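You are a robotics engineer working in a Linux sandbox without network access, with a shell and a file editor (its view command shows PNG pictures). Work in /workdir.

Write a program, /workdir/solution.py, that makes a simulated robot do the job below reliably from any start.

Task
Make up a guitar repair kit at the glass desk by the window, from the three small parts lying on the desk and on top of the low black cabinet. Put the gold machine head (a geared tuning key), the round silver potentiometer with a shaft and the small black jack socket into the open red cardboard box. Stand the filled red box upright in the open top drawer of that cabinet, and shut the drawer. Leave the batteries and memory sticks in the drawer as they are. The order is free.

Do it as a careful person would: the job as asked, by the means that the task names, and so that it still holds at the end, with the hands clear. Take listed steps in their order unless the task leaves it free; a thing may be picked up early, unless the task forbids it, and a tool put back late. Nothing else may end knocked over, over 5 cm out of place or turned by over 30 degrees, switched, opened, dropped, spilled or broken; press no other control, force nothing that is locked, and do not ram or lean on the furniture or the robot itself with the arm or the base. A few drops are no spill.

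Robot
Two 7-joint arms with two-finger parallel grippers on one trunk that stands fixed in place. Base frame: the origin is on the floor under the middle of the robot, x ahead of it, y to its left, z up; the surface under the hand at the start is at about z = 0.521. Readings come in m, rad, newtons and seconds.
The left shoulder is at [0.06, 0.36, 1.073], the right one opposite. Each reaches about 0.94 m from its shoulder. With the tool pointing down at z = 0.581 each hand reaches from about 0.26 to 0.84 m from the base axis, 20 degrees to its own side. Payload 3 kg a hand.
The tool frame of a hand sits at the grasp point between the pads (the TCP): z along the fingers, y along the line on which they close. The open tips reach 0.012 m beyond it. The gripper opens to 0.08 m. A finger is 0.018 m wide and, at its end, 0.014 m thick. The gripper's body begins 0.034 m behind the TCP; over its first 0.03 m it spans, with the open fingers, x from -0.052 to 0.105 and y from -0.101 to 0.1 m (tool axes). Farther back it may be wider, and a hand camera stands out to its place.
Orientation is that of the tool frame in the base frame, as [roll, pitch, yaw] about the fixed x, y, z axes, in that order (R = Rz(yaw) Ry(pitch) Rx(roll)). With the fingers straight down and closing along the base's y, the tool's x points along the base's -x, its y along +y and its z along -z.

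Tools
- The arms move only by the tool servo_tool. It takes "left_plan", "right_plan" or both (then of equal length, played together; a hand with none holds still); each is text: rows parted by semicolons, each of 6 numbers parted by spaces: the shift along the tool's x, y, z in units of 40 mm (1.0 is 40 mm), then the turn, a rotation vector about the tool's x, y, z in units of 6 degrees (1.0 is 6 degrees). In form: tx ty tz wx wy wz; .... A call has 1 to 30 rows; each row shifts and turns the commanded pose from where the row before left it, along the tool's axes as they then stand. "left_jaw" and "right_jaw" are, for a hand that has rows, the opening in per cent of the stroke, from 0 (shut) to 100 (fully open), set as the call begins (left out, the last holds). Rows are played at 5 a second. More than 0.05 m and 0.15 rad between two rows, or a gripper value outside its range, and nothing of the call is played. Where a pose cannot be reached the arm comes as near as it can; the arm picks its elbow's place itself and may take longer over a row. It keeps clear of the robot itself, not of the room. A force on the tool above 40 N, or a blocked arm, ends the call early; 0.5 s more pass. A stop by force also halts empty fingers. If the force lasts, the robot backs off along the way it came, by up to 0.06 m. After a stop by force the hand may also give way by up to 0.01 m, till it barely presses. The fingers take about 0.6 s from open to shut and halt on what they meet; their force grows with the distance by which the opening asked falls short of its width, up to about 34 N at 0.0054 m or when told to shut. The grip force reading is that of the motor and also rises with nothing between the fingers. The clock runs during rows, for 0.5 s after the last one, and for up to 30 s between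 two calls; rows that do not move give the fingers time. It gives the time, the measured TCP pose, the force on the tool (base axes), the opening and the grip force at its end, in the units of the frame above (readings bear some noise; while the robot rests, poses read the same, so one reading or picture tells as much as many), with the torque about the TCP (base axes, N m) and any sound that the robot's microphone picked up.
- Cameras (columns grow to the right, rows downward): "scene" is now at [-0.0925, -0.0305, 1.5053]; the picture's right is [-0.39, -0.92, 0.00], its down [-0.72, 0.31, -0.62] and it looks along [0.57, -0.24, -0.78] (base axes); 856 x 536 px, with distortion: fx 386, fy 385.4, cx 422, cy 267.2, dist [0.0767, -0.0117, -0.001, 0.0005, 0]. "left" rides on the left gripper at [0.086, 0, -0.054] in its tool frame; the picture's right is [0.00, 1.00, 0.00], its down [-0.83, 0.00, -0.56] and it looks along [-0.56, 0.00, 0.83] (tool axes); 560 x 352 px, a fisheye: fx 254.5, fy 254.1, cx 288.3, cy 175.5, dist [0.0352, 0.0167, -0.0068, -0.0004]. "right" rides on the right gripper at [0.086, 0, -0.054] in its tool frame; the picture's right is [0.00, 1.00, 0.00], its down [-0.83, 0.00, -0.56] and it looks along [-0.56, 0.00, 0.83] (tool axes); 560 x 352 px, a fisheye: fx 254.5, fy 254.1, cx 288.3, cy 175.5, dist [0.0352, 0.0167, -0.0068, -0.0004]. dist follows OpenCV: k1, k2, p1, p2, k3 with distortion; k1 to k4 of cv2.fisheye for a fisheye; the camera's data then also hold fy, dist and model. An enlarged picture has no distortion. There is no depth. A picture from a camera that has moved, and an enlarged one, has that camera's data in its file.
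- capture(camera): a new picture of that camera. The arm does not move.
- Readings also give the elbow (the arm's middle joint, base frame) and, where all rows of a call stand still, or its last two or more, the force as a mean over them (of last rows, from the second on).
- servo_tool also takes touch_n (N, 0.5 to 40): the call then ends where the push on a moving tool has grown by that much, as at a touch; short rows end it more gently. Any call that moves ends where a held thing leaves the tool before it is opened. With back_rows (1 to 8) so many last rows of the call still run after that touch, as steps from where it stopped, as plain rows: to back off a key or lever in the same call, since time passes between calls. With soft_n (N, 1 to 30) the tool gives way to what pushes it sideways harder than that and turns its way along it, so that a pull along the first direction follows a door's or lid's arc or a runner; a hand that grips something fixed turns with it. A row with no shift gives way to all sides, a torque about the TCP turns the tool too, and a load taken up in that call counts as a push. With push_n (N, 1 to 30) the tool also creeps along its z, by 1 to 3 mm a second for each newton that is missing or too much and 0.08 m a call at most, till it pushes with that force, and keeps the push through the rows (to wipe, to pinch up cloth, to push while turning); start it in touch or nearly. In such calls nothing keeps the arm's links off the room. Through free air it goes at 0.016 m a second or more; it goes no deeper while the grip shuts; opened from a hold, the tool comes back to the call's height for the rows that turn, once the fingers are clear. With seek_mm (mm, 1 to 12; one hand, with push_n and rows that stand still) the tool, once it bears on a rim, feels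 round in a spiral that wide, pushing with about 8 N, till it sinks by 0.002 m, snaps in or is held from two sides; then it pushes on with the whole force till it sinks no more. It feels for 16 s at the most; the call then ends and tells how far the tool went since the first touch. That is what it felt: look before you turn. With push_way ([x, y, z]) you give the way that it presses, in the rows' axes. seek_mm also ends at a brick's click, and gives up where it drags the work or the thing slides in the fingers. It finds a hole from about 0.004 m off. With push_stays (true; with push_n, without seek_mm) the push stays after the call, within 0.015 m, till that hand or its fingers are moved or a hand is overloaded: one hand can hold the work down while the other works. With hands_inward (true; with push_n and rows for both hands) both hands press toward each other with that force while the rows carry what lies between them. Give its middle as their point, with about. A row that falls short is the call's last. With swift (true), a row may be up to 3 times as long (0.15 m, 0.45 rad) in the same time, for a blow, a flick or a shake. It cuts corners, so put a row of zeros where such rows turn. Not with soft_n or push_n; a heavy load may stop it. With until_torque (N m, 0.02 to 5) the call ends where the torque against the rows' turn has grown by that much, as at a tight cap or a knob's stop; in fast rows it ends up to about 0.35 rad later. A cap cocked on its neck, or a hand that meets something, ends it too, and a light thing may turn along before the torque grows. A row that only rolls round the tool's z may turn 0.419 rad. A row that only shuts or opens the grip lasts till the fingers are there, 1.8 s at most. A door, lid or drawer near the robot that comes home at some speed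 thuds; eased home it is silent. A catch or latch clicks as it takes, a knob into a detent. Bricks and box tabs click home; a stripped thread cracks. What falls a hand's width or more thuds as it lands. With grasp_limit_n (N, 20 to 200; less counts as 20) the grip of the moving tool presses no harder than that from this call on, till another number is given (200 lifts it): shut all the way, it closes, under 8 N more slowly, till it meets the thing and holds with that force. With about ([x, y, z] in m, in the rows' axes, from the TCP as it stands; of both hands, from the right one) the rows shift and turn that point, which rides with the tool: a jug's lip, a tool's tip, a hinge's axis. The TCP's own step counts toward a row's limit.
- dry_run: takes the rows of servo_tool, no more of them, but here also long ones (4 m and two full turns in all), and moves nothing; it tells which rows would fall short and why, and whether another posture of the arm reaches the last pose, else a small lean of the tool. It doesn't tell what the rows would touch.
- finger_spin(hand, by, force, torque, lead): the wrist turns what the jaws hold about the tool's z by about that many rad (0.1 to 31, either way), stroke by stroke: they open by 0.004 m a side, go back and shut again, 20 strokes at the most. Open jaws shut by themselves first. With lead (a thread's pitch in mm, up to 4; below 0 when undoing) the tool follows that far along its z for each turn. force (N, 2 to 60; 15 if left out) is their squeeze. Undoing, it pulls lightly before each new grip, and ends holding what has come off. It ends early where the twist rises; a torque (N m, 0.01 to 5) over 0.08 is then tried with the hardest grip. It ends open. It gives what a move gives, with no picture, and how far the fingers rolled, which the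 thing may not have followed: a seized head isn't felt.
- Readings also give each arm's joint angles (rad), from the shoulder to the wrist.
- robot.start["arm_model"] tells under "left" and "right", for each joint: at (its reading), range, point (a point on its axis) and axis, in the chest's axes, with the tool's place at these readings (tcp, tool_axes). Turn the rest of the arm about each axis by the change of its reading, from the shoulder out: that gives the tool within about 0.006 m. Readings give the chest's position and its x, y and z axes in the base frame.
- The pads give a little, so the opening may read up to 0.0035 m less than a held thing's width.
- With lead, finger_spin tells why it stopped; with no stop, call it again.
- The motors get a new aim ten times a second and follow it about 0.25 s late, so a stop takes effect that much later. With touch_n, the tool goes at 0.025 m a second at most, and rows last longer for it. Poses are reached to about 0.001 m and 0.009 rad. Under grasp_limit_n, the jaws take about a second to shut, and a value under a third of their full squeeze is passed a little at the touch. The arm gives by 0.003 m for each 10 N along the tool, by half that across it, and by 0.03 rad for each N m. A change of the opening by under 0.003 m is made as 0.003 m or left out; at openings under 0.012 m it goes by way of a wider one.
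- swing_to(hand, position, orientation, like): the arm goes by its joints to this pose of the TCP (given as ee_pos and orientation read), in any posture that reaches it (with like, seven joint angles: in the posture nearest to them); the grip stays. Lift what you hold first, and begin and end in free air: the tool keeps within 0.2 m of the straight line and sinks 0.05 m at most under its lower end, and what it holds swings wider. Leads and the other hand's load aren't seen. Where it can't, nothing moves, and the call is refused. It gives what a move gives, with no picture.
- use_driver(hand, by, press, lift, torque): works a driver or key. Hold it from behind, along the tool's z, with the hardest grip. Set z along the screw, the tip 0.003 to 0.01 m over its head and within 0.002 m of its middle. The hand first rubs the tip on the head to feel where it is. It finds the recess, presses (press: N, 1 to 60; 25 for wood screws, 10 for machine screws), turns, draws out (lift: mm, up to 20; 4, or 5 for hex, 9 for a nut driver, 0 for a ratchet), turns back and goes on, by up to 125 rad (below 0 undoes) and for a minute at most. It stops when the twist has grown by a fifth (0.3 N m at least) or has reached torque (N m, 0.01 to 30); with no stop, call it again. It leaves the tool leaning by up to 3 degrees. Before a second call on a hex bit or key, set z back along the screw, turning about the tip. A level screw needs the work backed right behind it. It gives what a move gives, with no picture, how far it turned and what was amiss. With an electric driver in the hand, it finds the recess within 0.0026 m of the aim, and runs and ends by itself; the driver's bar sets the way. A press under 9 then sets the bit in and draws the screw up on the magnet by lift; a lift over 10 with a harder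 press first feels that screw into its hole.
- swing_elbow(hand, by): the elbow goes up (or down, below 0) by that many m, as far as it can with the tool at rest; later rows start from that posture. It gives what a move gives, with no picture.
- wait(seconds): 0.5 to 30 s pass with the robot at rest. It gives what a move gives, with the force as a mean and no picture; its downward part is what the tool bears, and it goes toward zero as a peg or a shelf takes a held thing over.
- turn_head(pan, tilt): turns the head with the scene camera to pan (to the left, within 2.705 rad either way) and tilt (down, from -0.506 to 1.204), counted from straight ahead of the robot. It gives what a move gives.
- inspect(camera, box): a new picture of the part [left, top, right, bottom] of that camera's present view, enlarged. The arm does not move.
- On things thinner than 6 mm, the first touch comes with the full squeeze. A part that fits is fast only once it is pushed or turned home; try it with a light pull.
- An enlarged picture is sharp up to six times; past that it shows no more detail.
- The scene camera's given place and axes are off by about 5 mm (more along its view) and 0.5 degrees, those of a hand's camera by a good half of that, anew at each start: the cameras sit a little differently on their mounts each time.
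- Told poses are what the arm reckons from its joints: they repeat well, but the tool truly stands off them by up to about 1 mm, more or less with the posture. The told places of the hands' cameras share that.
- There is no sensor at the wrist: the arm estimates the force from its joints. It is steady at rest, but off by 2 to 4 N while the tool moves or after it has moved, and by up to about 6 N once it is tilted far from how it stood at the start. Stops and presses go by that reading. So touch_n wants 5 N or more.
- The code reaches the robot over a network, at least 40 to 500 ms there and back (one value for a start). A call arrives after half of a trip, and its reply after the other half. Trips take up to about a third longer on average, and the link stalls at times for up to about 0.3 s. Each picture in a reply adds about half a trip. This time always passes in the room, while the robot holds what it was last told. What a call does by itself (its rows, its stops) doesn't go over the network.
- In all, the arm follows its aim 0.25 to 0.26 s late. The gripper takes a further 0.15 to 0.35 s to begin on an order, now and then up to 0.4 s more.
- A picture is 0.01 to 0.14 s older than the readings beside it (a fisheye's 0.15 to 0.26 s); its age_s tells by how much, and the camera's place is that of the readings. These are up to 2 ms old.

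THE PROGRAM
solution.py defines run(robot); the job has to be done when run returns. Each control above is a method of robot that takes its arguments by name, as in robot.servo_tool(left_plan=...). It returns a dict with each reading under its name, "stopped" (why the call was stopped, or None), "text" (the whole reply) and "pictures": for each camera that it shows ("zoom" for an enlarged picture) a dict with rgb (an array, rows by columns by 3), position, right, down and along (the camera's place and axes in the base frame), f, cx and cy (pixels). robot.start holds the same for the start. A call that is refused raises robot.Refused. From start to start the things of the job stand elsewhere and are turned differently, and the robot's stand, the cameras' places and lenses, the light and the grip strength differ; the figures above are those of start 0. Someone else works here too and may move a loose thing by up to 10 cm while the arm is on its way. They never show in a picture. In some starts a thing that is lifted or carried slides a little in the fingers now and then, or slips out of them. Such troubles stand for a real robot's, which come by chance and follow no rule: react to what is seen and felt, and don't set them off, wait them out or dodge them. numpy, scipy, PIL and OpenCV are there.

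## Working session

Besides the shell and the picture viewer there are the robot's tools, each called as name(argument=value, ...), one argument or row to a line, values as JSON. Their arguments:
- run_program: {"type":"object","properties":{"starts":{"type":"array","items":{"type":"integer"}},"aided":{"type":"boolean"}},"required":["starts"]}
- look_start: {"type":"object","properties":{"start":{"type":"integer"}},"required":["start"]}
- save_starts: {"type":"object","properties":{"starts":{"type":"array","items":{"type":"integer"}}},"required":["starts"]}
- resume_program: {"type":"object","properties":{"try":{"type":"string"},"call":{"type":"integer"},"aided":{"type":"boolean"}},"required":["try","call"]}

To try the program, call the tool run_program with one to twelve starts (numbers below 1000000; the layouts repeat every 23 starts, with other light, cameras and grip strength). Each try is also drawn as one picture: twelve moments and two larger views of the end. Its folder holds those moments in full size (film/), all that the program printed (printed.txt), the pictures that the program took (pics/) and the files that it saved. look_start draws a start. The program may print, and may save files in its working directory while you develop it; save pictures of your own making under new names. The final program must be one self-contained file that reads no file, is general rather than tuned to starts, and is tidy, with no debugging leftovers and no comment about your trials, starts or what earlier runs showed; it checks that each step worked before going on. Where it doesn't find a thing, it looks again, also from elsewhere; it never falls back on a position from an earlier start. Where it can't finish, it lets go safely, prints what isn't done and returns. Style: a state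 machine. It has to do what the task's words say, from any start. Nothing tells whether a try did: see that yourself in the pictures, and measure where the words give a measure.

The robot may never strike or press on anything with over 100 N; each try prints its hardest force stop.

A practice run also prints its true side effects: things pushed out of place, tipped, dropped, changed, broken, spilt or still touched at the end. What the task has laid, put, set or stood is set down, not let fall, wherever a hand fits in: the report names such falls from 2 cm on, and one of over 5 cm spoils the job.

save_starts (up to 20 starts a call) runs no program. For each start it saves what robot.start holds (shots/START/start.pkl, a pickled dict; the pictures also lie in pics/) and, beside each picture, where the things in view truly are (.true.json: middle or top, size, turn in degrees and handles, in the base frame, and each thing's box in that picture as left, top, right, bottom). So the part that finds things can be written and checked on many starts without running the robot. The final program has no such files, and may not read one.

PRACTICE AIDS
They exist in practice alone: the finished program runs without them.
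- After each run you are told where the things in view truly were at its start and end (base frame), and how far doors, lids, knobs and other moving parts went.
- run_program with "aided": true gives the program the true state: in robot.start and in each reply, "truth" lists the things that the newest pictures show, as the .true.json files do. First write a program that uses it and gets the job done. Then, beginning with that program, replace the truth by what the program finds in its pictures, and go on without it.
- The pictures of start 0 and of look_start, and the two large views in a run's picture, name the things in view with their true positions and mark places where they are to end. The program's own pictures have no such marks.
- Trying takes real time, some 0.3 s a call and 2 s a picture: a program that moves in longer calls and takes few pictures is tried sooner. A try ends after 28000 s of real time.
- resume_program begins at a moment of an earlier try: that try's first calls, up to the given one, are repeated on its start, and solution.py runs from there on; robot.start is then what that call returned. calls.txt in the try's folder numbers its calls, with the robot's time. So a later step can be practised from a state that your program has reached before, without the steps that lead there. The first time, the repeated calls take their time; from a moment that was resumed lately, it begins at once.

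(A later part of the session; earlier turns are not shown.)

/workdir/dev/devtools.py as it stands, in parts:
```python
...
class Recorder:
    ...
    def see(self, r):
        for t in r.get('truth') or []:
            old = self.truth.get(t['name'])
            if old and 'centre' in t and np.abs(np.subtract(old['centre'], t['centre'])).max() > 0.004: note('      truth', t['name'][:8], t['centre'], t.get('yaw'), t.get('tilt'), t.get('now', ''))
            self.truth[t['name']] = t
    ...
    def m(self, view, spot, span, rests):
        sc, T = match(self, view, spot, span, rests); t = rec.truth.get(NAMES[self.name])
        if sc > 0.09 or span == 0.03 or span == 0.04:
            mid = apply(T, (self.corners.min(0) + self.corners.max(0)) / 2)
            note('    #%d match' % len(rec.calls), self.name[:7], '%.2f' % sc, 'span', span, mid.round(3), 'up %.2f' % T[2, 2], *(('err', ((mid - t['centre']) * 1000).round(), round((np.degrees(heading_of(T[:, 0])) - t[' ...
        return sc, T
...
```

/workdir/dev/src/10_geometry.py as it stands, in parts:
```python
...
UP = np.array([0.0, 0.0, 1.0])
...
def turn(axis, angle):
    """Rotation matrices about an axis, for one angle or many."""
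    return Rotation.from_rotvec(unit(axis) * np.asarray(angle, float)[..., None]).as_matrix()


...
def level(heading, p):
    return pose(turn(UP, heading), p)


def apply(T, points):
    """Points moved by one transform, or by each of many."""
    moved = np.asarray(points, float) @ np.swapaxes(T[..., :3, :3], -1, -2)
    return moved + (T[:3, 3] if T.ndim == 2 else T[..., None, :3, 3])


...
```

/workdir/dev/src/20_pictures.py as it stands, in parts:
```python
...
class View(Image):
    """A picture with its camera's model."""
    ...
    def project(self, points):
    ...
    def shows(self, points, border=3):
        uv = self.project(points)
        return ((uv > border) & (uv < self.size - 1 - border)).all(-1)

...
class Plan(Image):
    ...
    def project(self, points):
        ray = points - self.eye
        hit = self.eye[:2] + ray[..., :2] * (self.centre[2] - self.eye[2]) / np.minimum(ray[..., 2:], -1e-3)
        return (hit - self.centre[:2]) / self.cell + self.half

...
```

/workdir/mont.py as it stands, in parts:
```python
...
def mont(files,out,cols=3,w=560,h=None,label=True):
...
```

```bash
cd /workdir/runs; cat 009_start0/dev.txt; ls 009_start0 009_start0/pics | head -70
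```

```text
#0 t=0 survey  
#0 t=5 search  
    #8 match jack so 0.33 span 0.028 [0.75  0.097 0.758] up 1.00 err [-6.  7. -0.] 0
    #8 match potenti 0.09 span 0.028 [0.731 0.094 0.765] up 1.00 err [ 111. -186.   -0.] 16
    #8 match potenti 0.22 span 0.028 [0.615 0.286 0.765] up 1.00 err [-5.  6. -0.] 0
    #15 match red box 0.24 span 0.07 [ 0.699 -0.044  0.789] up 1.00 err [-0.  6.  0.] 0
    #16 match machine 0.21 span 0.028 [ 0.764 -0.535  0.708] up 1.00 err [-3. 11. -0.] -3
#16 t=39 pick_part left jack socket
    #25 match jack so 0.29 span 0.03 [0.756 0.092 0.758] up 1.00 err [-0.  2. -0.] 1
    #30 match jack so 0.32 span 0.03 [0.758 0.091 0.758] up 1.00 err [ 2.  1. -0.] 0
    #33 take left jack so [0.759 0.091 0.766] tilt 0.00 bite 5.6 width 33.6 got 33.9 short -0.049
      truth jack soc [0.758, 0.091, 0.798] -71.0 1 
#34 t=64 put_part  
      truth jack soc [0.703, -0.042, 0.864] -86.0 1 
    #37 match red box 0.30 span 0.04 [ 0.702 -0.051  0.789] up 1.00 err [ 3. -1.  0.] 0
      truth jack soc [0.705, -0.049, 0.864] -86.0 1 
      truth jack soc [0.706, -0.049, 0.791] -86.0 1 
    #41 match red box 0.25 span 0.04 [ 0.706 -0.053  0.789] up 1.00 err [ 7. -3.  0.] -4
      truth jack soc [0.706, -0.049, 0.761] -86.0 0 
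    #45 match red box 0.30 span 0.04 [ 0.701 -0.052  0.789] up 1.00 err [ 2. -2.  0.] 0
#45 t=83 pick_part left potentiometer
    #51 match potenti 0.29 span 0.03 [0.623 0.281 0.765] up 1.00 err [ 3.  1. -0.] -3
    #54 take left potenti [0.621 0.281 0.782] tilt 0.00 bite 5.6 width 5.3 got 5.1 short -0.232
      truth two hund [0.624, 0.28, 0.805] 68.0 0 
#55 t=100 put_part  
      truth two hund [0.651, 0.128, 0.871] 0.0 0 
      truth two hund [0.685, -0.058, 0.871] -84.0 0 
    #59 match red box 0.19 span 0.04 [ 0.696 -0.052  0.789] up 1.00 err [-3. -2.  0.] 0
      truth two hund [0.68, -0.057, 0.871] -84.0 0 
      truth two hund [0.681, -0.058, 0.782] -84.0 0 
    #63 match red box 0.18 span 0.04 [ 0.701 -0.04   0.789] up 1.00 err [ 2. 10.  0.] 1
   SETBACK the box has moved
#63 t=118 recover  
      truth two hund [0.679, -0.058, 0.87] -84.0 0 
      truth two hund [0.647, 0.128, 0.871] 0.0 0 
      truth two hund [0.623, 0.28, 0.797] 68.0 0 
      truth two hund [0.623, 0.28, 0.765] 68.0 0 
   #67 servo_tool stopped in row 14 (left hand): the force on the tool changed by as much as was asked; the  [] [0.6207, 0.2809, 0.7812] 0.0051
#69 t=134 pick_part left potentiometer
    #73 match potenti 0.30 span 0.03 [0.626 0.281 0.765] up 1.00 err [3. 1. 0.] -3
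    #76 take left potenti [0.624 0.282 0.782] tilt 0.00 bite 5.6 width 5.3 got 5.1 short -0.230
      truth two hund [0.626, 0.278, 0.804] 68.0 0 
#77 t=145 put_part  
      truth two hund [0.651, 0.134, 0.871] 2.0 0 
      truth two hund [0.685, -0.044, 0.871] -82.0 0 
    #81 match red box 0.18 span 0.04 [ 0.696 -0.053  0.789] up 1.00 err [-3. -3.  0.] -1
    #82 match red box 0.09 span 0.07 [0.508 0.012 0.789] up 1.00 err [-191.   62.    0.] 51
    #82 match red box 0.19 span 0.07 [ 0.499 -0.169  0.789] up 1.00 err [-200. -119.    0.] 66
      truth two hund [0.495, -0.185, 0.87] -19.0 0 
    #85 match red box 0.08 span 0.04 [ 0.5   -0.165  0.789] up 1.00 err [-199. -115.    0.] 67
   SETBACK the red box is not where it was
#86 t=165 recover  
      truth two hund [0.624, 0.28, 0.796] 69.0 0 
      truth two hund [0.625, 0.279, 0.765] 69.0 0 
   #88 servo_tool stopped in row 13 (left hand): the force on the tool changed by as much as was asked; the  [] [0.6225, 0.2818, 0.7825] 0.0051
#90 t=177 search  
    #103 match red box 0.24 span 0.07 [ 0.699 -0.044  0.789] up 1.00 err [-0.  6.  0.] 0
#103 t=190 pick_part left potentiometer
    #109 match potenti 0.34 span 0.03 [0.623 0.279 0.765] up 1.00 err [-2. -0.  0.] 0
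    #112 take left potenti [0.621 0.279 0.782] tilt 0.00 bite 5.6 width 5.3 got 5.1 short -0.232
      truth two hund [0.623, 0.278, 0.805] 68.0 1 
#113 t=204 put_part  
      truth two hund [0.651, 0.125, 0.871] 1.0 1 
      truth two hund [0.683, -0.05, 0.871] -78.0 0 
    #117 match red box 0.32 span 0.04 [ 0.702 -0.052  0.789] up 1.00 err [ 3. -2.  0.] -1
      truth two hund [0.686, -0.059, 0.871] -79.0 0 
      truth two hund [0.686, -0.059, 0.784] -79.0 0 
    #121 match red box 0.25 span 0.04 [ 0.706 -0.053  0.789] up 1.00 err [ 7. -3.  0.] -3
      truth two hund [0.687, -0.058, 0.78] -83.0 16 
      truth two hund [0.677, -0.061, 0.769] -73.0 58 
    #125 match red box 0.31 span 0.04 [ 0.702 -0.052  0.789] up 1.00 err [ 3. -2.  0.] -1
#125 t=224 pick_part right machine head
      truth nine vol [0.75, -0.542, 0.543] -82.0 0 
      truth nine vol [0.749, -0.576, 0.543] -89.0 0 
      truth memory s [0.731, -0.468, 0.525] -92.0 0 
      truth memory s [0.732, -0.444, 0.525] -91.0 0 
      truth memory s [0.73, -0.42, 0.525] -92.0 0 
      truth memory s [0.73, -0.396, 0.525] -89.0 0 
      truth nine vol [0.75, -0.542, 0.543] -82.0 0 
      truth nine vol [0.749, -0.576, 0.543] -89.0 0 
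      truth memory s [0.731, -0.468, 0.525] -92.0 0 
      truth memory s [0.732, -0.444, 0.525] -91.0 0 
      truth memory s [0.73, -0.42, 0.525] -92.0 0 
      truth memory s [0.73, -0.396, 0.525] -89.0 0 
      truth nine vol [0.75, -0.542, 0.543] -82.0 0 
      truth nine vol [0.749, -0.576, 0.543] -89.0 0 
      truth memory s [0.731, -0.468, 0.525] -92.0 0 
      truth memory s [0.732, -0.444, 0.525] -91.0 0 
      truth memory s [0.73, -0.42, 0.525] -92.0 0 
      truth memory s [0.73, -0.396, 0.525] -89.0 0 
      truth nine vol [0.75, -0.542, 0.543] -82.0 0 
      truth nine vol [0.749, -0.576, 0.543] -89.0 0 
      truth memory s [0.731, -0.468, 0.525] -92.0 0 
      truth memory s [0.732, -0.444, 0.525] -91.0 0 
      truth memory s [0.73, -0.42, 0.525] -92.0 0 
      truth memory s [0.73, -0.396, 0.525] -89.0 0 
    #138 match machine 0.30 span 0.03 [ 0.769 -0.548  0.708] up 1.00 err [ 2. -2. -0.] 0
      truth nine vol [0.75, -0.542, 0.543] -82.0 0 
      truth nine vol [0.749, -0.576, 0.543] -89.0 0 
      truth memory s [0.731, -0.468, 0.525] -92.0 0 
      truth memory s [0.732, -0.444, 0.525] -91.0 0 
      truth memory s [0.73, -0.42, 0.525] -92.0 0 
      truth memory s [0.73, -0.396, 0.525] -89.0 0 
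      truth nine vol [0.75, -0.542, 0.543] -82.0 0 
      truth nine vol [0.749, -0.576, 0.543] -89.0 0 
      truth memory s [0.731, -0.468, 0.525] -92.0 0 
      truth memory s [0.732, -0.444, 0.525] -91.0 0 
      truth memory s [0.73, -0.42, 0.525] -92.0 0 
      truth memory s [0.73, -0.396, 0.525] -89.0 0 
      truth nine vol [0.75, -0.542, 0.543] -82.0 0 
      truth nine vol [0.749, -0.576, 0.543] -89.0 0 
      truth memory s [0.731, -0.468, 0.525] -92.0 0 
      truth memory s [0.732, -0.444, 0.525] -91.0 0 
      truth memory s [0.73, -0.42, 0.525] -92.0 0 
      truth memory s [0.73, -0.396, 0.525] -89.0 0 
    #141 take right machine [ 0.757 -0.548  0.726] tilt 0.00 bite 7.0 width 4.8 got 5.1 short -0.068
      truth spare ma [0.769, -0.546, 0.748] 85.0 0 
      truth nine vol [0.75, -0.542, 0.543] -82.0 0 
      truth nine vol [0.749, -0.576, 0.543] -89.0 0 
      truth memory s [0.731, -0.468, 0.525] -92.0 0 
      truth memory s [0.732, -0.444, 0.525] -91.0 0 
      truth memory s [0.73, -0.42, 0.525] -92.0 0 
      truth memory s [0.73, -0.396, 0.525] -89.0 0 
#142 t=246 put_part  
      truth spare ma [0.752, -0.352, 0.875] 91.0 0 
      truth memory s [0.73, -0.42, 0.525] -92.0 0 
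      truth memory s [0.732, -0.444, 0.525] -91.0 0 
      truth memory s [0.731, -0.468, 0.525] -92.0 0 
      truth nine vol [0.75, -0.542, 0.543] -82.0 0 
      truth spare ma [0.725, -0.04, 0.877] 101.0 1 
    #146 match red box 0.35 span 0.04 [ 0.7   -0.054  0.789] up 1.00 err [ 1. -4.  0.] 0
      truth spare ma [0.725, -0.043, 0.787] 102.0 0 
   #148 servo_tool stopped in row 19 (right hand): the force on the tool changed by as much as was asked; the [] [0.715, -0.0483, 0.8041] 0.0051
    #150 match red box 0.23 span 0.04 [ 0.705 -0.058  0.789] up 1.00 err [ 6. -8.  0.] -1
    #154 match red box 0.35 span 0.04 [ 0.701 -0.055  0.789] up 1.00 err [ 2. -5.  0.] 0
#154 t=273 stow_box right 
    #158 match red box 0.28 span 0.04 [ 0.701 -0.051  0.789] up 1.00 err [ 2. -1.  0.] 0
    #161 take right red box [ 0.701 -0.051  0.801] tilt 0.00 bite 10.0 width 64.0 got 64.7 short -0.091
      truth spare ma [0.724, -0.043, 0.817] 102.0 0 
      truth tea box [0.699, -0.05, 0.819] -157.0 0 
      truth two hund [0.677, -0.061, 0.799] -73.0 58 
      truth jack soc [0.71, -0.048, 0.791] -87.0 0 
      truth spare ma [0.583, -0.373, 0.816] 85.0 0 
      truth tea box [0.556, -0.373, 0.818] -174.0 0 
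      truth two hund [0.534, -0.377, 0.799] -89.0 55 
      truth jack soc [0.568, -0.374, 0.79] -104.0 0 
      truth memory s [0.73, -0.396, 0.525] -89.0 0 
      truth memory s [0.73, -0.42, 0.525] -92.0 0 
      truth memory s [0.732, -0.444, 0.525] -91.0 0 
      truth memory s [0.731, -0.468, 0.525] -92.0 0 
      truth nine vol [0.749, -0.576, 0.543] -89.0 0 
      truth spare ma [0.535, -0.482, 0.587] 79.0 0 
      truth tea box [0.509, -0.478, 0.589] -180.0 0 
      truth two hund [0.486, -0.48, 0.569] -95.0 58 
      truth jack soc [0.521, -0.481, 0.561] -110.0 0 
      truth memory s [0.732, -0.444, 0.525] -91.0 0 
      truth memory s [0.73, -0.42, 0.525] -92.0 0 
      truth memory s [0.73, -0.396, 0.525] -89.0 0 
      truth nine vol [0.75, -0.542, 0.543] -82.0 0 
      truth nine vol [0.749, -0.576, 0.543] -89.0 0 
      truth spare ma [0.537, -0.483, 0.558] 79.0 0 
      truth tea box [0.511, -0.48, 0.56] -180.0 0 
      truth two hund [0.488, -0.481, 0.54] -95.0 58 
      truth jack soc [0.523, -0.482, 0.532] -110.0 0 
      truth memory s [0.732, -0.468, 0.525] -92.0 0 
      truth memory s [0.733, -0.444, 0.525] -91.0 0 
      truth memory s [0.73, -0.42, 0.525] -92.0 0 
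      truth memory s [0.731, -0.396, 0.525] -89.0 0 
      truth nine vol [0.75, -0.542, 0.543] -82.0 0 
      truth nine vol [0.749, -0.576, 0.543] -89.0 0 
   #165 servo_tool stopped in row 12 (right hand): the force on the tool changed by as much as was asked; the [] [0.5115, -0.4814, 0.5716] 0.0647
      truth memory s [0.732, -0.468, 0.525] -92.0 0 
      truth memory s [0.733, -0.444, 0.525] -91.0 0 
      truth memory s [0.73, -0.42, 0.525] -92.0 0 
      truth memory s [0.731, -0.396, 0.525] -89.0 0 
      truth nine vol [0.75, -0.542, 0.543] -82.0 0 
      truth nine vol [0.749, -0.576, 0.543] -89.0 0 
      truth memory s [0.732, -0.468, 0.525] -92.0 0 
      truth memory s [0.733, -0.444, 0.525] -91.0 0 
      truth memory s [0.73, -0.42, 0.525] -92.0 0 
      truth nine vol [0.75, -0.542, 0.543] -82.0 0 
      truth memory s [0.731, -0.396, 0.525] -89.0 0 
      truth nine vol [0.749, -0.576, 0.543] -89.0 0 
      truth memory s [0.732, -0.468, 0.525] -92.0 0 
      truth memory s [0.733, -0.444, 0.525] -91.0 0 
      truth memory s [0.73, -0.42, 0.525] -92.0 0 
      truth nine vol [0.75, -0.542, 0.543] -82.0 0 
      truth memory s [0.731, -0.396, 0.525] -89.0 0 
      truth nine vol [0.749, -0.576, 0.543] -89.0 0 
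      truth memory s [0.732, -0.468, 0.525] -92.0 0 
      truth memory s [0.733, -0.444, 0.525] -91.0 0 
      truth memory s [0.73, -0.42, 0.525] -92.0 0 
      truth nine vol [0.75, -0.542, 0.543] -82.0 0 
      truth memory s [0.731, -0.396, 0.525] -89.0 0 
      truth nine vol [0.749, -0.576, 0.543] -89.0 0 
    #169 match red box 0.16 span 0.04 [ 0.514 -0.483  0.56 ] up 1.00 err [ 3. -3.  0.] -1
      truth memory s [0.732, -0.468, 0.525] -92.0 0 
      truth memory s [0.733, -0.444, 0.525] -91.0 0 
      truth memory s [0.73, -0.42, 0.525] -92.0 0 
      truth nine vol [0.75, -0.542, 0.543] -82.0 0 
      truth memory s [0.731, -0.396, 0.525] -89.0 0 
      truth nine vol [0.749, -0.576, 0.543] -89.0 0 
    #170 match red box 0.17 span 0.07 [ 0.514 -0.483  0.56 ] up 1.00 err [ 3. -3.  0.] 0
      truth memory s [0.732, -0.468, 0.525] -92.0 0 
      truth memory s [0.733, -0.444, 0.525] -91.0 0 
      truth memory s [0.73, -0.42, 0.525] -92.0 0 
      truth nine vol [0.75, -0.542, 0.543] -82.0 0 
      truth memory s [0.731, -0.396, 0.525] -89.0 0 
      truth nine vol [0.749, -0.576, 0.543] -89.0 0 
      truth memory s [0.73, -0.42, 0.525] -92.0 0 
      truth memory s [0.733, -0.444, 0.525] -91.0 0 
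      truth memory s [0.731, -0.396, 0.525] -89.0 0 
      truth memory s [0.732, -0.468, 0.525] -92.0 0 
      truth nine vol [0.75, -0.542, 0.543] -82.0 0 
      truth nine vol [0.749, -0.576, 0.543] -89.0 0 
      truth memory s [0.73, -0.42, 0.525] -92.0 0 
      truth memory s [0.731, -0.396, 0.525] -89.0 0 
      truth memory s [0.733, -0.444, 0.525] -91.0 0 
      truth memory s [0.732, -0.468, 0.525] -92.0 0 
      truth nine vol [0.75, -0.542, 0.543] -82.0 0 
      truth nine vol [0.749, -0.576, 0.543] -89.0 0 
      truth memory s [0.73, -0.42, 0.525] -92.0 0 
      truth memory s [0.731, -0.396, 0.525] -89.0 0 
      truth memory s [0.733, -0.444, 0.525] -91.0 0 
      truth memory s [0.732, -0.468, 0.525] -92.0 0 
      truth nine vol [0.75, -0.542, 0.543] -82.0 0 
      truth nine vol [0.749, -0.576, 0.543] -89.0 0 
      truth memory s [0.73, -0.42, 0.525] -92.0 0 
      truth memory s [0.731, -0.396, 0.525] -89.0 0 
      truth memory s [0.733, -0.444, 0.525] -91.0 0 
      truth memory s [0.732, -0.468, 0.525] -92.0 0 
      truth nine vol [0.75, -0.542, 0.543] -82.0 0 
      truth nine vol [0.749, -0.576, 0.543] -89.0 0 
    drawer 0.284 [ 0.663 -0.487]
#175 t=314 shut_drawer  
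      truth memory s [0.73, -0.42, 0.525] -92.0 0 
      truth memory s [0.731, -0.396, 0.525] -89.0 0 
      truth memory s [0.733, -0.444, 0.525] -91.0 0 
      truth memory s [0.732, -0.468, 0.525] -92.0 0 
      truth nine vol [0.75, -0.542, 0.543] -82.0 0 
      truth nine vol [0.749, -0.576, 0.543] -89.0 0 
      truth nine vol [0.75, -0.542, 0.543] -82.0 0 
      truth nine vol [0.749, -0.576, 0.543] -89.0 0 
      truth memory s [0.733, -0.444, 0.525] -91.0 0 
      truth memory s [0.73, -0.42, 0.525] -92.0 0 
      truth memory s [0.731, -0.396, 0.525] -89.0 0 
      truth nine vol [0.75, -0.542, 0.543] -82.0 0 
      truth memory s [0.732, -0.468, 0.525] -92.0 0 
      truth memory s [0.733, -0.444, 0.525] -91.0 0 
      truth memory s [0.73, -0.42, 0.525] -92.0 0 
      truth spare ma [0.669, -0.483, 0.558] 79.0 0 
      truth tea box [0.642, -0.48, 0.56] -180.0 0 
      truth two hund [0.619, -0.481, 0.54] -95.0 58 
      truth jack soc [0.654, -0.482, 0.532] -110.0 0 
      truth vase cab [0.652, -0.488, 0.563] None None 0.1686
      truth nine vol [0.88, -0.576, 0.543] -89.0 0 
      truth nine vol [0.882, -0.542, 0.543] -82.0 0 
      truth memory s [0.863, -0.468, 0.525] -92.0 0 
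      truth memory s [0.864, -0.444, 0.525] -91.0 0 
      truth memory s [0.862, -0.42, 0.525] -92.0 0 
      truth memory s [0.862, -0.396, 0.525] -89.0 0 
      truth spare ma [0.815, -0.483, 0.558] 79.0 0 
      truth tea box [0.789, -0.48, 0.56] -180.0 0 
      truth two hund [0.766, -0.481, 0.54] -95.0 58 
      truth jack soc [0.801, -0.482, 0.532] -110.0 0 
      truth vase cab [0.799, -0.488, 0.563] None None 0.0216
      truth nine vol [1.027, -0.576, 0.543] -89.0 0 
      truth nine vol [1.028, -0.542, 0.543] -82.0 0 
      truth memory s [1.01, -0.468, 0.525] -92.0 0 
      truth memory s [1.011, -0.444, 0.525] -91.0 0 
      truth memory s [1.009, -0.42, 0.525] -92.0 0 
      truth memory s [1.009, -0.396, 0.525] -89.0 0 
      truth spare ma [0.834, -0.483, 0.558] 79.0 0 
      truth tea box [0.808, -0.48, 0.56] -180.0 0 
      truth two hund [0.785, -0.481, 0.54] -95.0 58 
      truth jack soc [0.82, -0.482, 0.532] -110.0 0 
      truth vase cab [0.817, -0.488, 0.563] None None 0.0029
      truth nine vol [1.046, -0.576, 0.543] -89.0 0 
      truth nine vol [1.047, -0.542, 0.543] -82.0 0 
      truth memory s [1.029, -0.468, 0.525] -92.0 0 
      truth memory s [1.03, -0.444, 0.525] -91.0 0 
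      truth memory s [1.027, -0.42, 0.525] -92.0 0 
      truth memory s [1.028, -0.396, 0.525] -89.0 0 
      truth nine vol [1.049, -0.576, 0.543] -89.0 0 
      truth nine vol [1.05, -0.542, 0.543] -82.0 0 
      truth memory s [1.031, -0.468, 0.525] -92.0 0 
      truth memory s [1.032, -0.444, 0.525] -91.0 0 
      truth memory s [1.03, -0.42, 0.525] -92.0 0 
      truth memory s [1.03, -0.396, 0.525] -89.0 0 
   #183 servo_tool stopped in row 10 (right hand): the force on the tool changed by as much as was asked; the [] [0.6519, -0.5865, 0.6493] 0.0
      truth nine vol [1.049, -0.576, 0.543] -89.0 0 
      truth nine vol [1.05, -0.542, 0.543] -82.0 0 
      truth memory s [1.031, -0.468, 0.525] -92.0 0 
    drawer 0.016 [ 0.667 -0.491]
   SETBACK the drawer is still about 0.016 m open
#190 t=352 recover  
#190 t=352 shut_drawer  
      truth nine vol [1.049, -0.576, 0.543] -89.0 0 
      truth nine vol [1.05, -0.542, 0.543] -82.0 0 
      truth memory s [1.032, -0.444, 0.525] -91.0 0 
      truth nine vol [1.049, -0.576, 0.543] -89.0 0 
      truth nine vol [1.05, -0.542, 0.543] -82.0 0 
      truth memory s [1.031, -0.468, 0.525] -92.0 0 
      truth memory s [1.032, -0.444, 0.525] -91.0 0 
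      truth memory s [1.03, -0.42, 0.525] -92.0 0 
      truth memory s [1.03, -0.396, 0.525] -89.0 0 
      truth nine vol [1.049, -0.576, 0.543] -89.0 0 
      truth nine vol [1.05, -0.542, 0.543] -82.0 0 
      truth memory s [1.031, -0.468, 0.525] -92.0 0 
      truth memory s [1.032, -0.444, 0.525] -91.0 0 
      truth memory s [1.03, -0.42, 0.525] -92.0 0 
      truth memory s [1.03, -0.396, 0.525] -89.0 0 
   #197 servo_tool stopped in row 7 (right hand): the force on the tool changed by as much as was asked; the  [] [0.6522, -0.5911, 0.649] 0.0
      truth nine vol [1.049, -0.576, 0.543] -89.0 0 
      truth nine vol [1.05, -0.542, 0.543] -82.0 0 
      truth memory s [1.031, -0.468, 0.525] -92.0 0 
    drawer 0.004 [ 0.667 -0.491]
#204 t=376 finish  
#204 t=376 recover  
t=380
009_start0:
calls.txt
dev.txt
film
film.png
pics
printed.txt
rec.pkl
solution.py

009_start0/pics:
000_left.json
000_left.png
000_right.json
000_right.png
000_scene.json
000_scene.png
009_scene.json
009_scene.png
010_zoom.json
010_zoom.png
011_zoom.json
011_zoom.png
014_scene.json
014_scene.png
015_zoom.json
015_zoom.png
017_scene.json
017_scene.png
018_zoom.json
018_zoom.png
019_zoom.json
019_zoom.png
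030_zoom.json
030_zoom.png
036_zoom.json
036_zoom.png
046_left.json
046_left.png
051_left.json
051_left.png
056_left.json
056_left.png
064_zoom.json
064_zoom.png
074_left.json
074_left.png
079_left.json
079_left.png
092_zoom.json
092_zoom.png
102_left.json
102_left.png
103_left.json
103_left.png
106_left.json
106_left.png
107_left.json
107_left.png
123_right.json
123_right.png
128_zoom.json
128_zoom.png
135_zoom.json
135_zoom.png
144_left.json
144_left.png
149_left.json
149_left.png
153_left.json
```

```bash
cd /workdir/runs; head -120 009_start18/dev.txt
```

```text
#0 t=0 survey  
#0 t=5 search  
    #7 match jack so 0.32 span 0.028 [0.747 0.216 0.758] up 1.00 err [18. -2. -0.] 0
    #7 match potenti 0.09 span 0.028 [0.726 0.21  0.765] up 1.00 err [129. -82.  -0.] 30
    #7 match potenti 0.10 span 0.028 [0.726 0.21  0.765] up 1.00 err [129. -82.  -0.] 31
    #14 match red box 0.18 span 0.07 [0.632 0.049 0.789] up 1.00 err [11. -4.  0.] 1
    #15 match machine 0.22 span 0.028 [ 0.769 -0.322  0.708] up 1.00 err [ 10. -12.  -0.] -1
    #29 match potenti 0.26 span 0.028 [0.597 0.291 0.765] up 1.00 err [-0. -1. -0.] 2
#29 t=66 pick_part left jack socket
    #34 match jack so 0.09 span 0.03 [0.721 0.212 0.758] up 1.00 err [-8. -6. -0.] 7
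   SETBACK the jack socket is not where it was
#35 t=75 recover  
#35 t=75 search  
    #39 match jack so 0.18 span 0.028 [0.729 0.219 0.758] up 1.00 err [-0.  1. -0.] 0
    #46 match jack so 0.27 span 0.028 [0.744 0.213 0.758] up 1.00 err [15. -5. -0.] 0
#46 t=91 pick_part left jack socket
    #53 match jack so 0.10 span 0.03 [0.721 0.213 0.758] up 1.00 err [-8. -5. -0.] 7
   SETBACK the jack socket is not where it was
#54 t=103 recover  
#54 t=103 search  
    #58 match jack so 0.15 span 0.028 [0.729 0.218 0.758] up 1.00 err [-0.  0. -0.] 1
    #63 match jack so 0.27 span 0.028 [0.744 0.213 0.758] up 1.00 err [15. -5. -0.] 0
#63 t=117 pick_part left jack socket
    #70 match jack so 0.10 span 0.03 [0.721 0.213 0.758] up 1.00 err [-8. -5. -0.] 7
   SETBACK the jack socket is not where it was
#71 t=129 recover  
#71 t=129 search  
    #75 match jack so 0.21 span 0.028 [0.729 0.219 0.758] up 1.00 err [-0.  1. -0.] 1
#75 t=134 pick_part left jack socket
    #79 match jack so 0.03 span 0.03 [0.708 0.197 0.758] up 1.00 err [-21. -21.  -0.] 21
   SETBACK the jack socket is not where it was
#80 t=142 recover  
#80 t=142 search  
    #89 match jack so 0.27 span 0.028 [0.744 0.213 0.758] up 1.00 err [15. -5. -0.] 0
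#89 t=154 pick_part left jack socket
    #96 match jack so 0.10 span 0.03 [0.727 0.218 0.758] up 1.00 err [-2. -0. -0.] 8
   SETBACK the jack socket is not where it was
#97 t=165 recover  
#97 t=165 search  
    #101 match jack so 0.16 span 0.028 [0.729 0.219 0.758] up 1.00 err [-0.  1. -0.] 0
    #106 match jack so 0.27 span 0.028 [0.744 0.213 0.758] up 1.00 err [15. -5. -0.] 0
#106 t=177 pick_part left jack socket
    #113 match jack so 0.09 span 0.03 [0.722 0.213 0.758] up 1.00 err [-7. -5. -0.] 7
   SETBACK the jack socket is not where it was
#114 t=187 recover  
#114 t=187 search  
    #118 match jack so 0.20 span 0.028 [0.729 0.219 0.758] up 1.00 err [-0.  1. -0.] 0
#118 t=191 pick_part left jack socket
    #122 match jack so 0.15 span 0.03 [0.729 0.22  0.758] up 1.00 err [ 0.  2. -0.] 1
      truth jack soc [0.805, 0.188, 0.758] -50.0 0 
    #127 take left jack so [0.731 0.221 0.766] tilt 0.00 bite 7.0 width 17.4 got 55.9 short -0.113
   SETBACK the fingers missed the jack socket
#127 t=206 recover  
#129 t=208 search  
    #133 match jack so 0.13 span 0.028 [0.628 0.394 0.759] up 0.00 err [-177.  206.    1.] 61
    #138 match jack so 0.15 span 0.028 [0.815 0.188 0.759] up 0.00 err [10. -0.  1.] -27
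    #138 match jack so 0.26 span 0.028 [0.823 0.183 0.758] up 1.00 err [18. -5. -0.] 0
#138 t=225 pick_part left jack socket
    #147 match jack so 0.32 span 0.03 [0.804 0.185 0.758] up 1.00 err [-1. -3. -0.] -1
    #150 take left jack so [0.805 0.186 0.766] tilt 0.00 bite 7.0 width 17.4 got 17.4 short -0.033
      truth jack soc [0.806, 0.187, 0.797] -50.0 0 
#151 t=245 put_part  
      truth jack soc [0.647, 0.052, 0.864] -3.0 0 
    #154 match red box 0.26 span 0.04 [0.618 0.051 0.789] up 1.00 err [-3. -2.  0.] 2
      truth jack soc [0.633, 0.053, 0.863] -2.0 0 
      truth jack soc [0.634, 0.053, 0.791] -2.0 0 
    #158 match red box 0.21 span 0.04 [0.624 0.051 0.789] up 1.00 err [ 3. -2.  0.] -2
      truth jack soc [0.634, 0.053, 0.761] -2.0 0 
    #162 match red box 0.26 span 0.04 [0.62  0.052 0.789] up 1.00 err [-1. -1.  0.] 1
#162 t=264 pick_part left potentiometer
    #167 match potenti 0.29 span 0.03 [0.598 0.292 0.765] up 1.00 err [ 1. -0. -0.] 1
    #170 take left potenti [0.601 0.292 0.782] tilt 0.00 bite 5.6 width 5.3 got 5.0 short -0.253
      truth two hund [0.598, 0.292, 0.805] -100.0 1 
#171 t=278 put_part  
      truth two hund [0.632, 0.052, 0.87] -105.0 0 
    #174 match red box 0.30 span 0.04 [0.62  0.052 0.789] up 1.00 err [-1. -1.  0.] 1
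      truth two hund [0.633, 0.053, 0.784] -105.0 1 
    #178 match red box 0.20 span 0.04 [0.627 0.051 0.789] up 1.00 err [ 6. -2.  0.] -6
    #182 match red box 0.27 span 0.04 [0.62  0.052 0.789] up 1.00 err [-1. -1.  0.] 1
#182 t=299 pick_part right machine head
      truth memory s [0.732, -0.344, 0.525] -91.0 0 
      truth nine vol [0.749, -0.476, 0.543] -89.0 0 
      truth memory s [0.73, -0.32, 0.525] -92.0 0 
      truth memory s [0.73, -0.296, 0.525] -89.0 0 
      truth nine vol [0.75, -0.442, 0.543] -82.0 0 
      truth memory s [0.732, -0.344, 0.525] -91.0 0 
      truth memory s [0.73, -0.32, 0.525] -92.0 0 
      truth memory s [0.731, -0.368, 0.525] -92.0 0 
      truth memory s [0.73, -0.296, 0.525] -89.0 0 
      truth nine vol [0.749, -0.476, 0.543] -89.0 0 
      truth memory s [0.73, -0.32, 0.525] -92.0 0 
      truth memory s [0.73, -0.296, 0.525] -89.0 0 
      truth memory s [0.732, -0.344, 0.525] -91.0 0 
      truth memory s [0.731, -0.368, 0.525] -92.0 0 
      truth nine vol [0.75, -0.442, 0.543] -82.0 0 
      truth nine vol [0.749, -0.476, 0.543] -89.0 0 
      truth memory s [0.73, -0.32, 0.525] -92.0 0 
      truth memory s [0.73, -0.296, 0.525] -89.0 0 
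      truth memory s [0.732, -0.344, 0.525] -91.0 0 
      truth memory s [0.731, -0.368, 0.525] -92.0 0 
      truth nine vol [0.75, -0.442, 0.543] -82.0 0 
      truth nine vol [0.749, -0.476, 0.543] -89.0 0 
      truth memory s [0.73, -0.32, 0.525] -92.0 0 
      truth memory s [0.73, -0.296, 0.525] -89.0 0 
      truth memory s [0.732, -0.344, 0.525] -91.0 0 
      truth memory s [0.731, -0.368, 0.525] -92.0 0 
      truth nine vol [0.75, -0.442, 0.543] -82.0 0 
      truth nine vol [0.749, -0.476, 0.543] -89.0 0 
    #194 match machine 0.30 span 0.03 [ 0.759 -0.31   0.708] up 1.00 err [ 0.  0. -0.] -1
      truth memory s [0.73, -0.296, 0.525] -89.0 0 
      truth memory s [0.73, -0.32, 0.525] -92.0 0 
      truth memory s [0.732, -0.344, 0.525] -91.0 0 
      truth memory s [0.731, -0.368, 0.525] -92.0 0 
      truth nine vol [0.75, -0.442, 0.543] -82.0 0 
      truth nine vol [0.749, -0.476, 0.543] -89.0 0 
      truth memory s [0.73, -0.296, 0.525] -89.0 0 
      truth memory s [0.73, -0.32, 0.525] -92.0 0 
      truth memory s [0.732, -0.344, 0.525] -91.0 0 
      truth memory s [0.731, -0.368, 0.525] -92.0 0 
      truth nine vol [0.75, -0.442, 0.543] -82.0 0 
```

View /workdir/runs/009_start0/film.png

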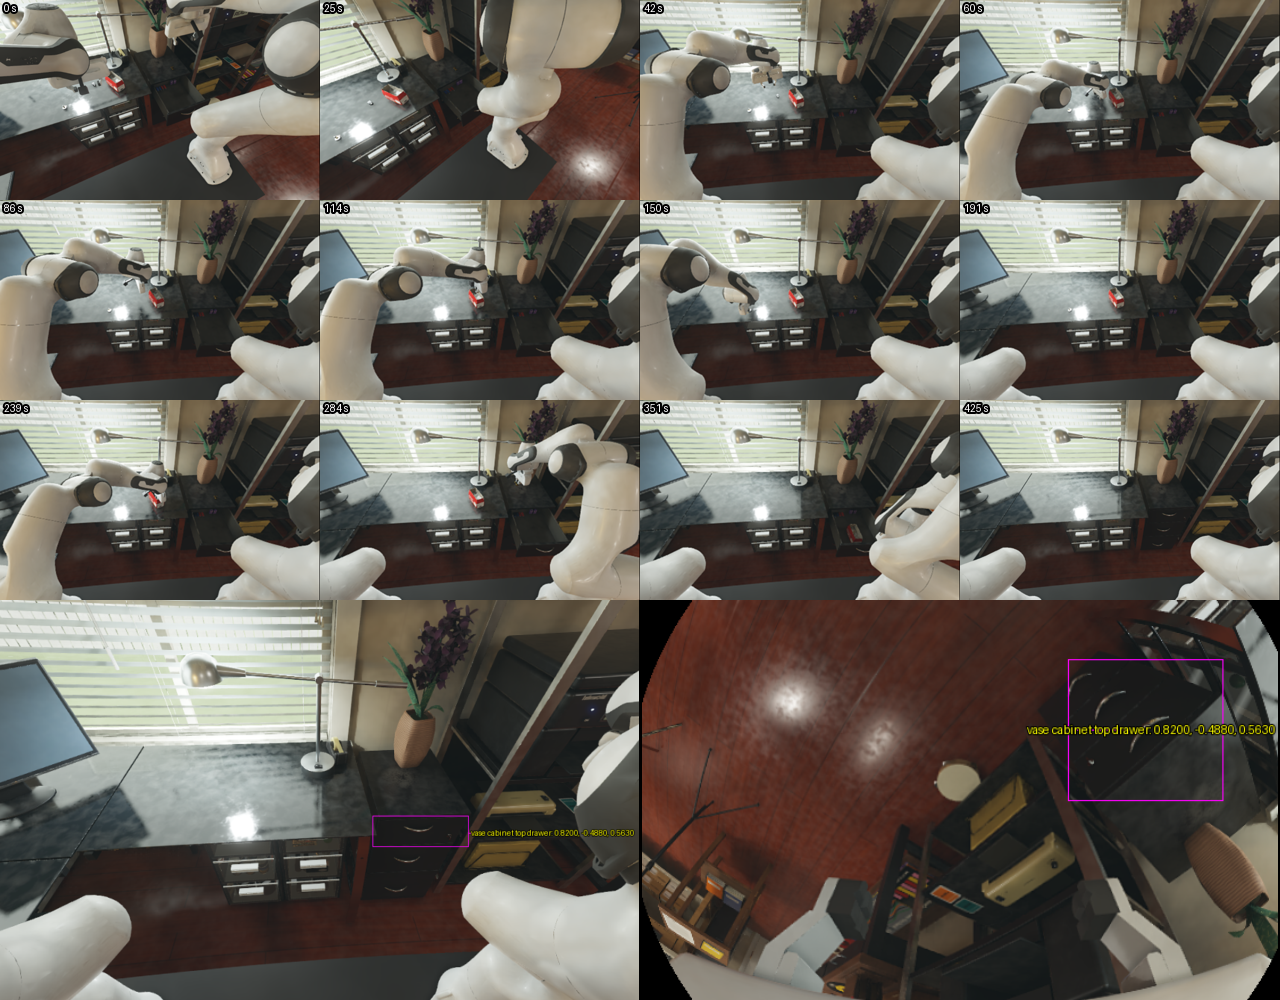

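```bash
cd /workdir/dev; python - <<'E'
s=open('devtools.py').read()
s=s.replace("            if old and 'centre' in t and","            if old and t['name'][:4] not in ('memo', 'nine') and 'centre' in t and")
open('devtools.py','w').write(s)
E
cd /workdir/runs; grep -v "memory s\|nine vol" 009_start18/dev.txt | sed -n 90,125p; cat /workdir/dev/lib.py; cat /workdir/mont.py; sed -n 30,40p 009_start18/calls.txt | cut -c1-150
```

```text
      truth old mixe [0.838, 0.084, 0.52] -91.0 0 
    #201 match red box 0.23 span 0.04 [0.621 0.057 0.789] up 1.00 err [0. 4. 0.] 1
      truth spare ma [0.628, 0.054, 0.874] 77.0 0 
      truth old mixe [0.751, 0.084, 0.503] -87.0 0 
      truth old mixe [0.838, 0.084, 0.52] -91.0 0 
      truth spare ma [0.629, 0.054, 0.814] 76.0 1 
      truth old mixe [0.751, 0.084, 0.503] -87.0 0 
      truth old mixe [0.838, 0.084, 0.52] -91.0 0 
      truth egg shak [0.797, -0.023, 0.488] -93.0 0 
   #203 servo_tool stopped in row 14 (right hand): the force on the tool changed by as much as was asked; the [] [0.6166, 0.0571, 0.8315] 0.005
   SETBACK the machine head caught on the rim of the box
#203 t=334 recover  
      truth spare ma [0.628, 0.054, 0.873] 76.0 0 
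      truth old mixe [0.751, 0.084, 0.503] -87.0 0 
      truth egg shak [0.737, -0.023, 0.488] -91.0 0 
      truth old mixe [0.838, 0.084, 0.52] -91.0 0 
      truth spare ma [0.762, -0.311, 0.739] 25.0 1 
      truth spare ma [0.759, -0.311, 0.708] 25.0 0 
   #206 servo_tool stopped in row 12 (right hand): the force on the tool changed by as much as was asked; the [] [0.7534, -0.2999, 0.7259] 0.005
#208 t=349 pick_part right machine head
    #212 match machine 0.30 span 0.03 [ 0.759 -0.31   0.708] up 1.00 err [ 0.  1. -0.] 0
    #215 take right machine [ 0.754 -0.3    0.726] tilt 0.00 bite 7.0 width 4.8 got 5.0 short -0.094
      truth spare ma [0.757, -0.312, 0.748] 23.0 0 
#216 t=362 put_part  
      truth spare ma [0.627, 0.052, 0.876] 77.0 0 
      truth old mixe [0.751, 0.084, 0.503] -87.0 0 
      truth old mixe [0.838, 0.084, 0.52] -91.0 0 
      truth old mixe [0.751, 0.084, 0.503] -87.0 0 
      truth old mixe [0.838, 0.084, 0.52] -91.0 0 
      truth old mixe [0.751, 0.084, 0.503] -87.0 0 
      truth old mixe [0.838, 0.084, 0.52] -91.0 0 
    #219 match red box 0.24 span 0.04 [0.621 0.057 0.789] up 1.00 err [0. 4. 0.] 1
      truth old mixe [0.751, 0.084, 0.503] -87.0 0 
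      truth old mixe [0.838, 0.084, 0.52] -91.0 0 
      truth spare ma [0.629, 0.053, 0.814] 76.0 1 
      truth old mixe [0.751, 0.084, 0.503] -87.0 0 
import glob, sys, pickle, time, json, os
sys.path.insert(0,'/workdir')
import mont
for _f in sorted(glob.glob('/workdir/dev/src/*.py')): exec(compile(open(_f).read(),_f,'exec'))
NAMES={'spare machine head':MACHINE_HEAD,'tea box':BOX,'two hundred fifty k potentiometer':POTENTIOMETER,'jack socket':JACK_SOCKET}
def true_pose(t): return level(np.radians(t['yaw']),t['centre'][:2]+[t['foot_top_z'][0]])
def overlay(view,shape,T,radius=None,size=200,color=(0,255,0)):
    radius=radius or shape.radius*1.6
    c=apply(T,shape.middle); p=Plan(view,c,radius,2*radius/size); im=np.uint8(255*(np.clip(p.rgb,0,255)/255)**.7).copy()
    for u in p.project(apply(T,shape.outline(T,view.eye)[0])): cv2.circle(im,(int(round(u[0])),int(round(u[1]))),0,color,-1)
    return im
import sys
from PIL import Image, ImageDraw
def mont(files,out,cols=3,w=560,h=None,label=True):
    ims=[Image.open(f).convert('RGB') if isinstance(f,str) else Image.fromarray(f) for f in files]
    h=h or int(w*ims[0].height/ims[0].width)
    rows=(len(ims)+cols-1)//cols
    W=Image.new('RGB',(cols*w,rows*h))
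    for j,im in enumerate(ims):
        s=min(w/im.width,h/im.height)
        im=im.resize((max(1,int(im.width*s)),max(1,int(im.height*s))),Image.LANCZOS)
        if label and isinstance(files[j],str): ImageDraw.Draw(im).text((2,2),'/'.join(files[j].split('/')[-3::2]),fill=(255,255,0))
        W.paste(im,((j%cols)*w,(j//cols)*h))
    W.save(out)
if __name__=='__main__':
    mont(sys.argv[4:],sys.argv[1],int(sys.argv[2]),int(sys.argv[3]))
30 55.5 s servo_tool
31 57.0 s swing_to
32 58.5 s swing_to
33 59.7 s wait
34 59.9 s inspect
35 60.7 s capture
36 64.3 s servo_tool
37 65.9 s swing_to
38 67.1 s wait
39 67.3 s capture
40 70.6 s swing_to
```

```bash
cd /workdir/dev; cat > rec.py <<'E'
from lib import *
def load(run):
    start,calls=pickle.load(open(glob.glob('/workdir/runs/%s/rec.pkl'%run)[0],'rb')); return start,calls
def pic(calls,n):
    r=calls[n-1][2]; return list(r['pictures'].values())[0]
def truth_at(start,calls,n,name):
    t=None
    for r in [start]+[c[2] for c in calls[:n]]:
        if isinstance(r,dict):
            for x in r.get('truth') or []:
                if x['name']==name: t=x
    return t
if __name__=='__main__':
    ims=[]
    for a in sys.argv[3:]:
        run,ns=a.split(':'); s,c=load(run)
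        ims+=[np.uint8(255*(pic(c,int(n))['rgb']/255)**.8) for n in ns.split(',')]
    mont.mont(ims,'/workdir/pics/m.png',int(sys.argv[1]),int(sys.argv[2]),int(int(sys.argv[2])*.63))
E
python rec.py 3 480 009_start18:34,35,79,122,147,158 009_start0:37,41,59,63,81,82
```

```text
(no output)
```

View /workdir/pics/m.png

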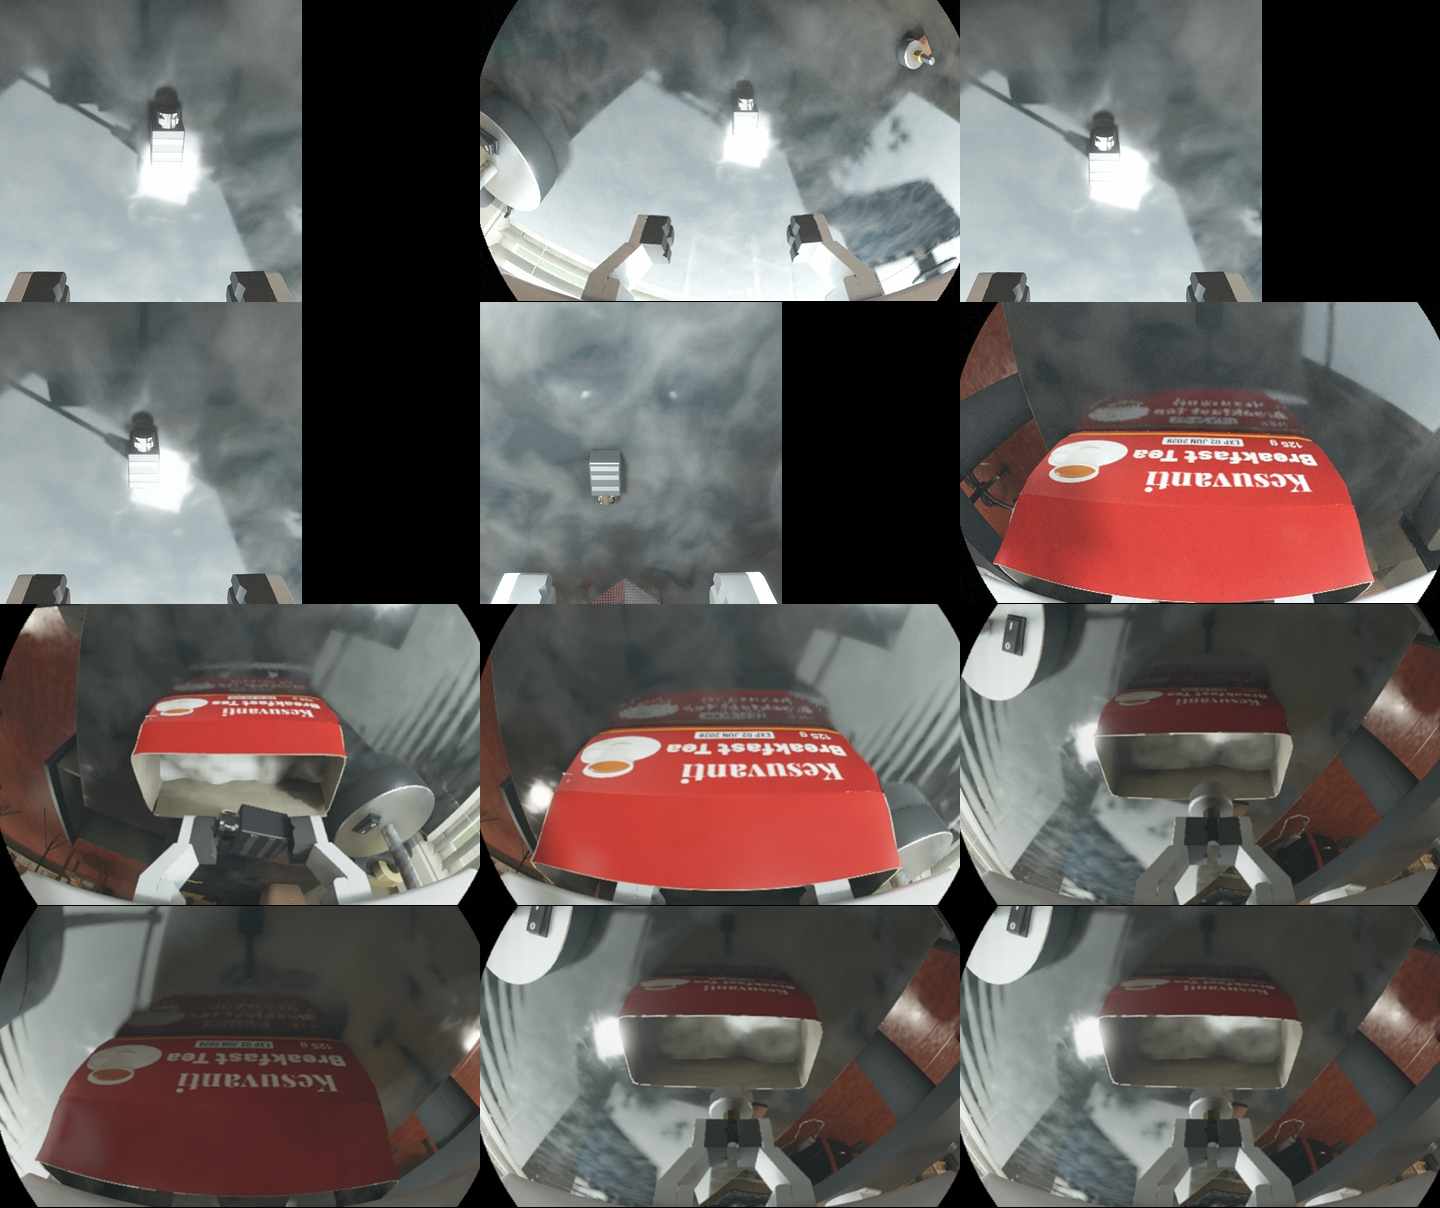

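```bash
cd /workdir/dev; cat > t23.py <<'E'
from rec import *
def frame(start):
    t=[x for x in start['truth'] if x['name']=='vcab'][0]; h=np.radians(t['yaw']+90)
    return level(h,np.r_[t['top'][:2],0]+0.084*turn(UP,h)[:,0]) if 'top' in t else None
if __name__=='__main__':
    cx,cy=float(sys.argv[1]),float(sys.argv[2]); prof=eval(sys.argv[3]); ims=[]
    for run in ('009_start0','009_start18'):
        s,c=load(run); t=[x for x in s['truth'] if x['name']=='vcab'][0]
        h=np.radians(t['yaw']+90); F=level(h,np.r_[t.get('top',t.get('centre'))[:2],0]+0.084*turn(UP,h)[:,0])
        seen=[]
        for n,(name,kw,r) in enumerate(c):
            if name in('capture','inspect'):
                v=View(list(r['pictures'].values())[0]); P=apply(F,[[cx,cy,.69],[cx,cy,.9]])
                if v.shows(P,5).all() and ((P-v.eye)@v.axes[2]>0).all() and all(np.linalg.norm(v.eye-e)>.08 for e in seen):
                    seen.append(v.eye); k=3
                    im=cv2.resize(np.uint8(255*(v.rgb/255)**.6),None,fx=k,fy=k,interpolation=cv2.INTER_CUBIC); a=np.arange(48)*np.pi/24; al=[]
                    for z,rad in prof:
                        uv=(v.project(apply(F,np.c_[cx+rad*np.cos(a),cy+rad*np.sin(a),0*a+z]))+.5)*k; al.append(uv)
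                        for u in uv: cv2.circle(im,(int(u[0]),int(u[1])),1,(0,255,0),-1)
                    al=np.vstack(al); lo=np.maximum(al.min(0)-40,0).astype(int); hi=(al.max(0)+40).astype(int)
                    ims.append(im[lo[1]:hi[1],lo[0]:hi[0]].copy()); print(run,n+1,apply(np.linalg.inv(F),v.eye).round(2))
    mont.mont(ims[:8],'/workdir/pics/m.png',4,330,380)
E
python t23.py 0.345 -0.045 "[(.69,.04),(.74,.06),(.8,.068),(.86,.06),(.9,.045)]"
```

```text
009_start0 7 [-0.75  0.51  1.52]
009_start0 11 [-0.77  0.44  1.51]
009_start18 13 [-0.74  0.38  1.51]
```

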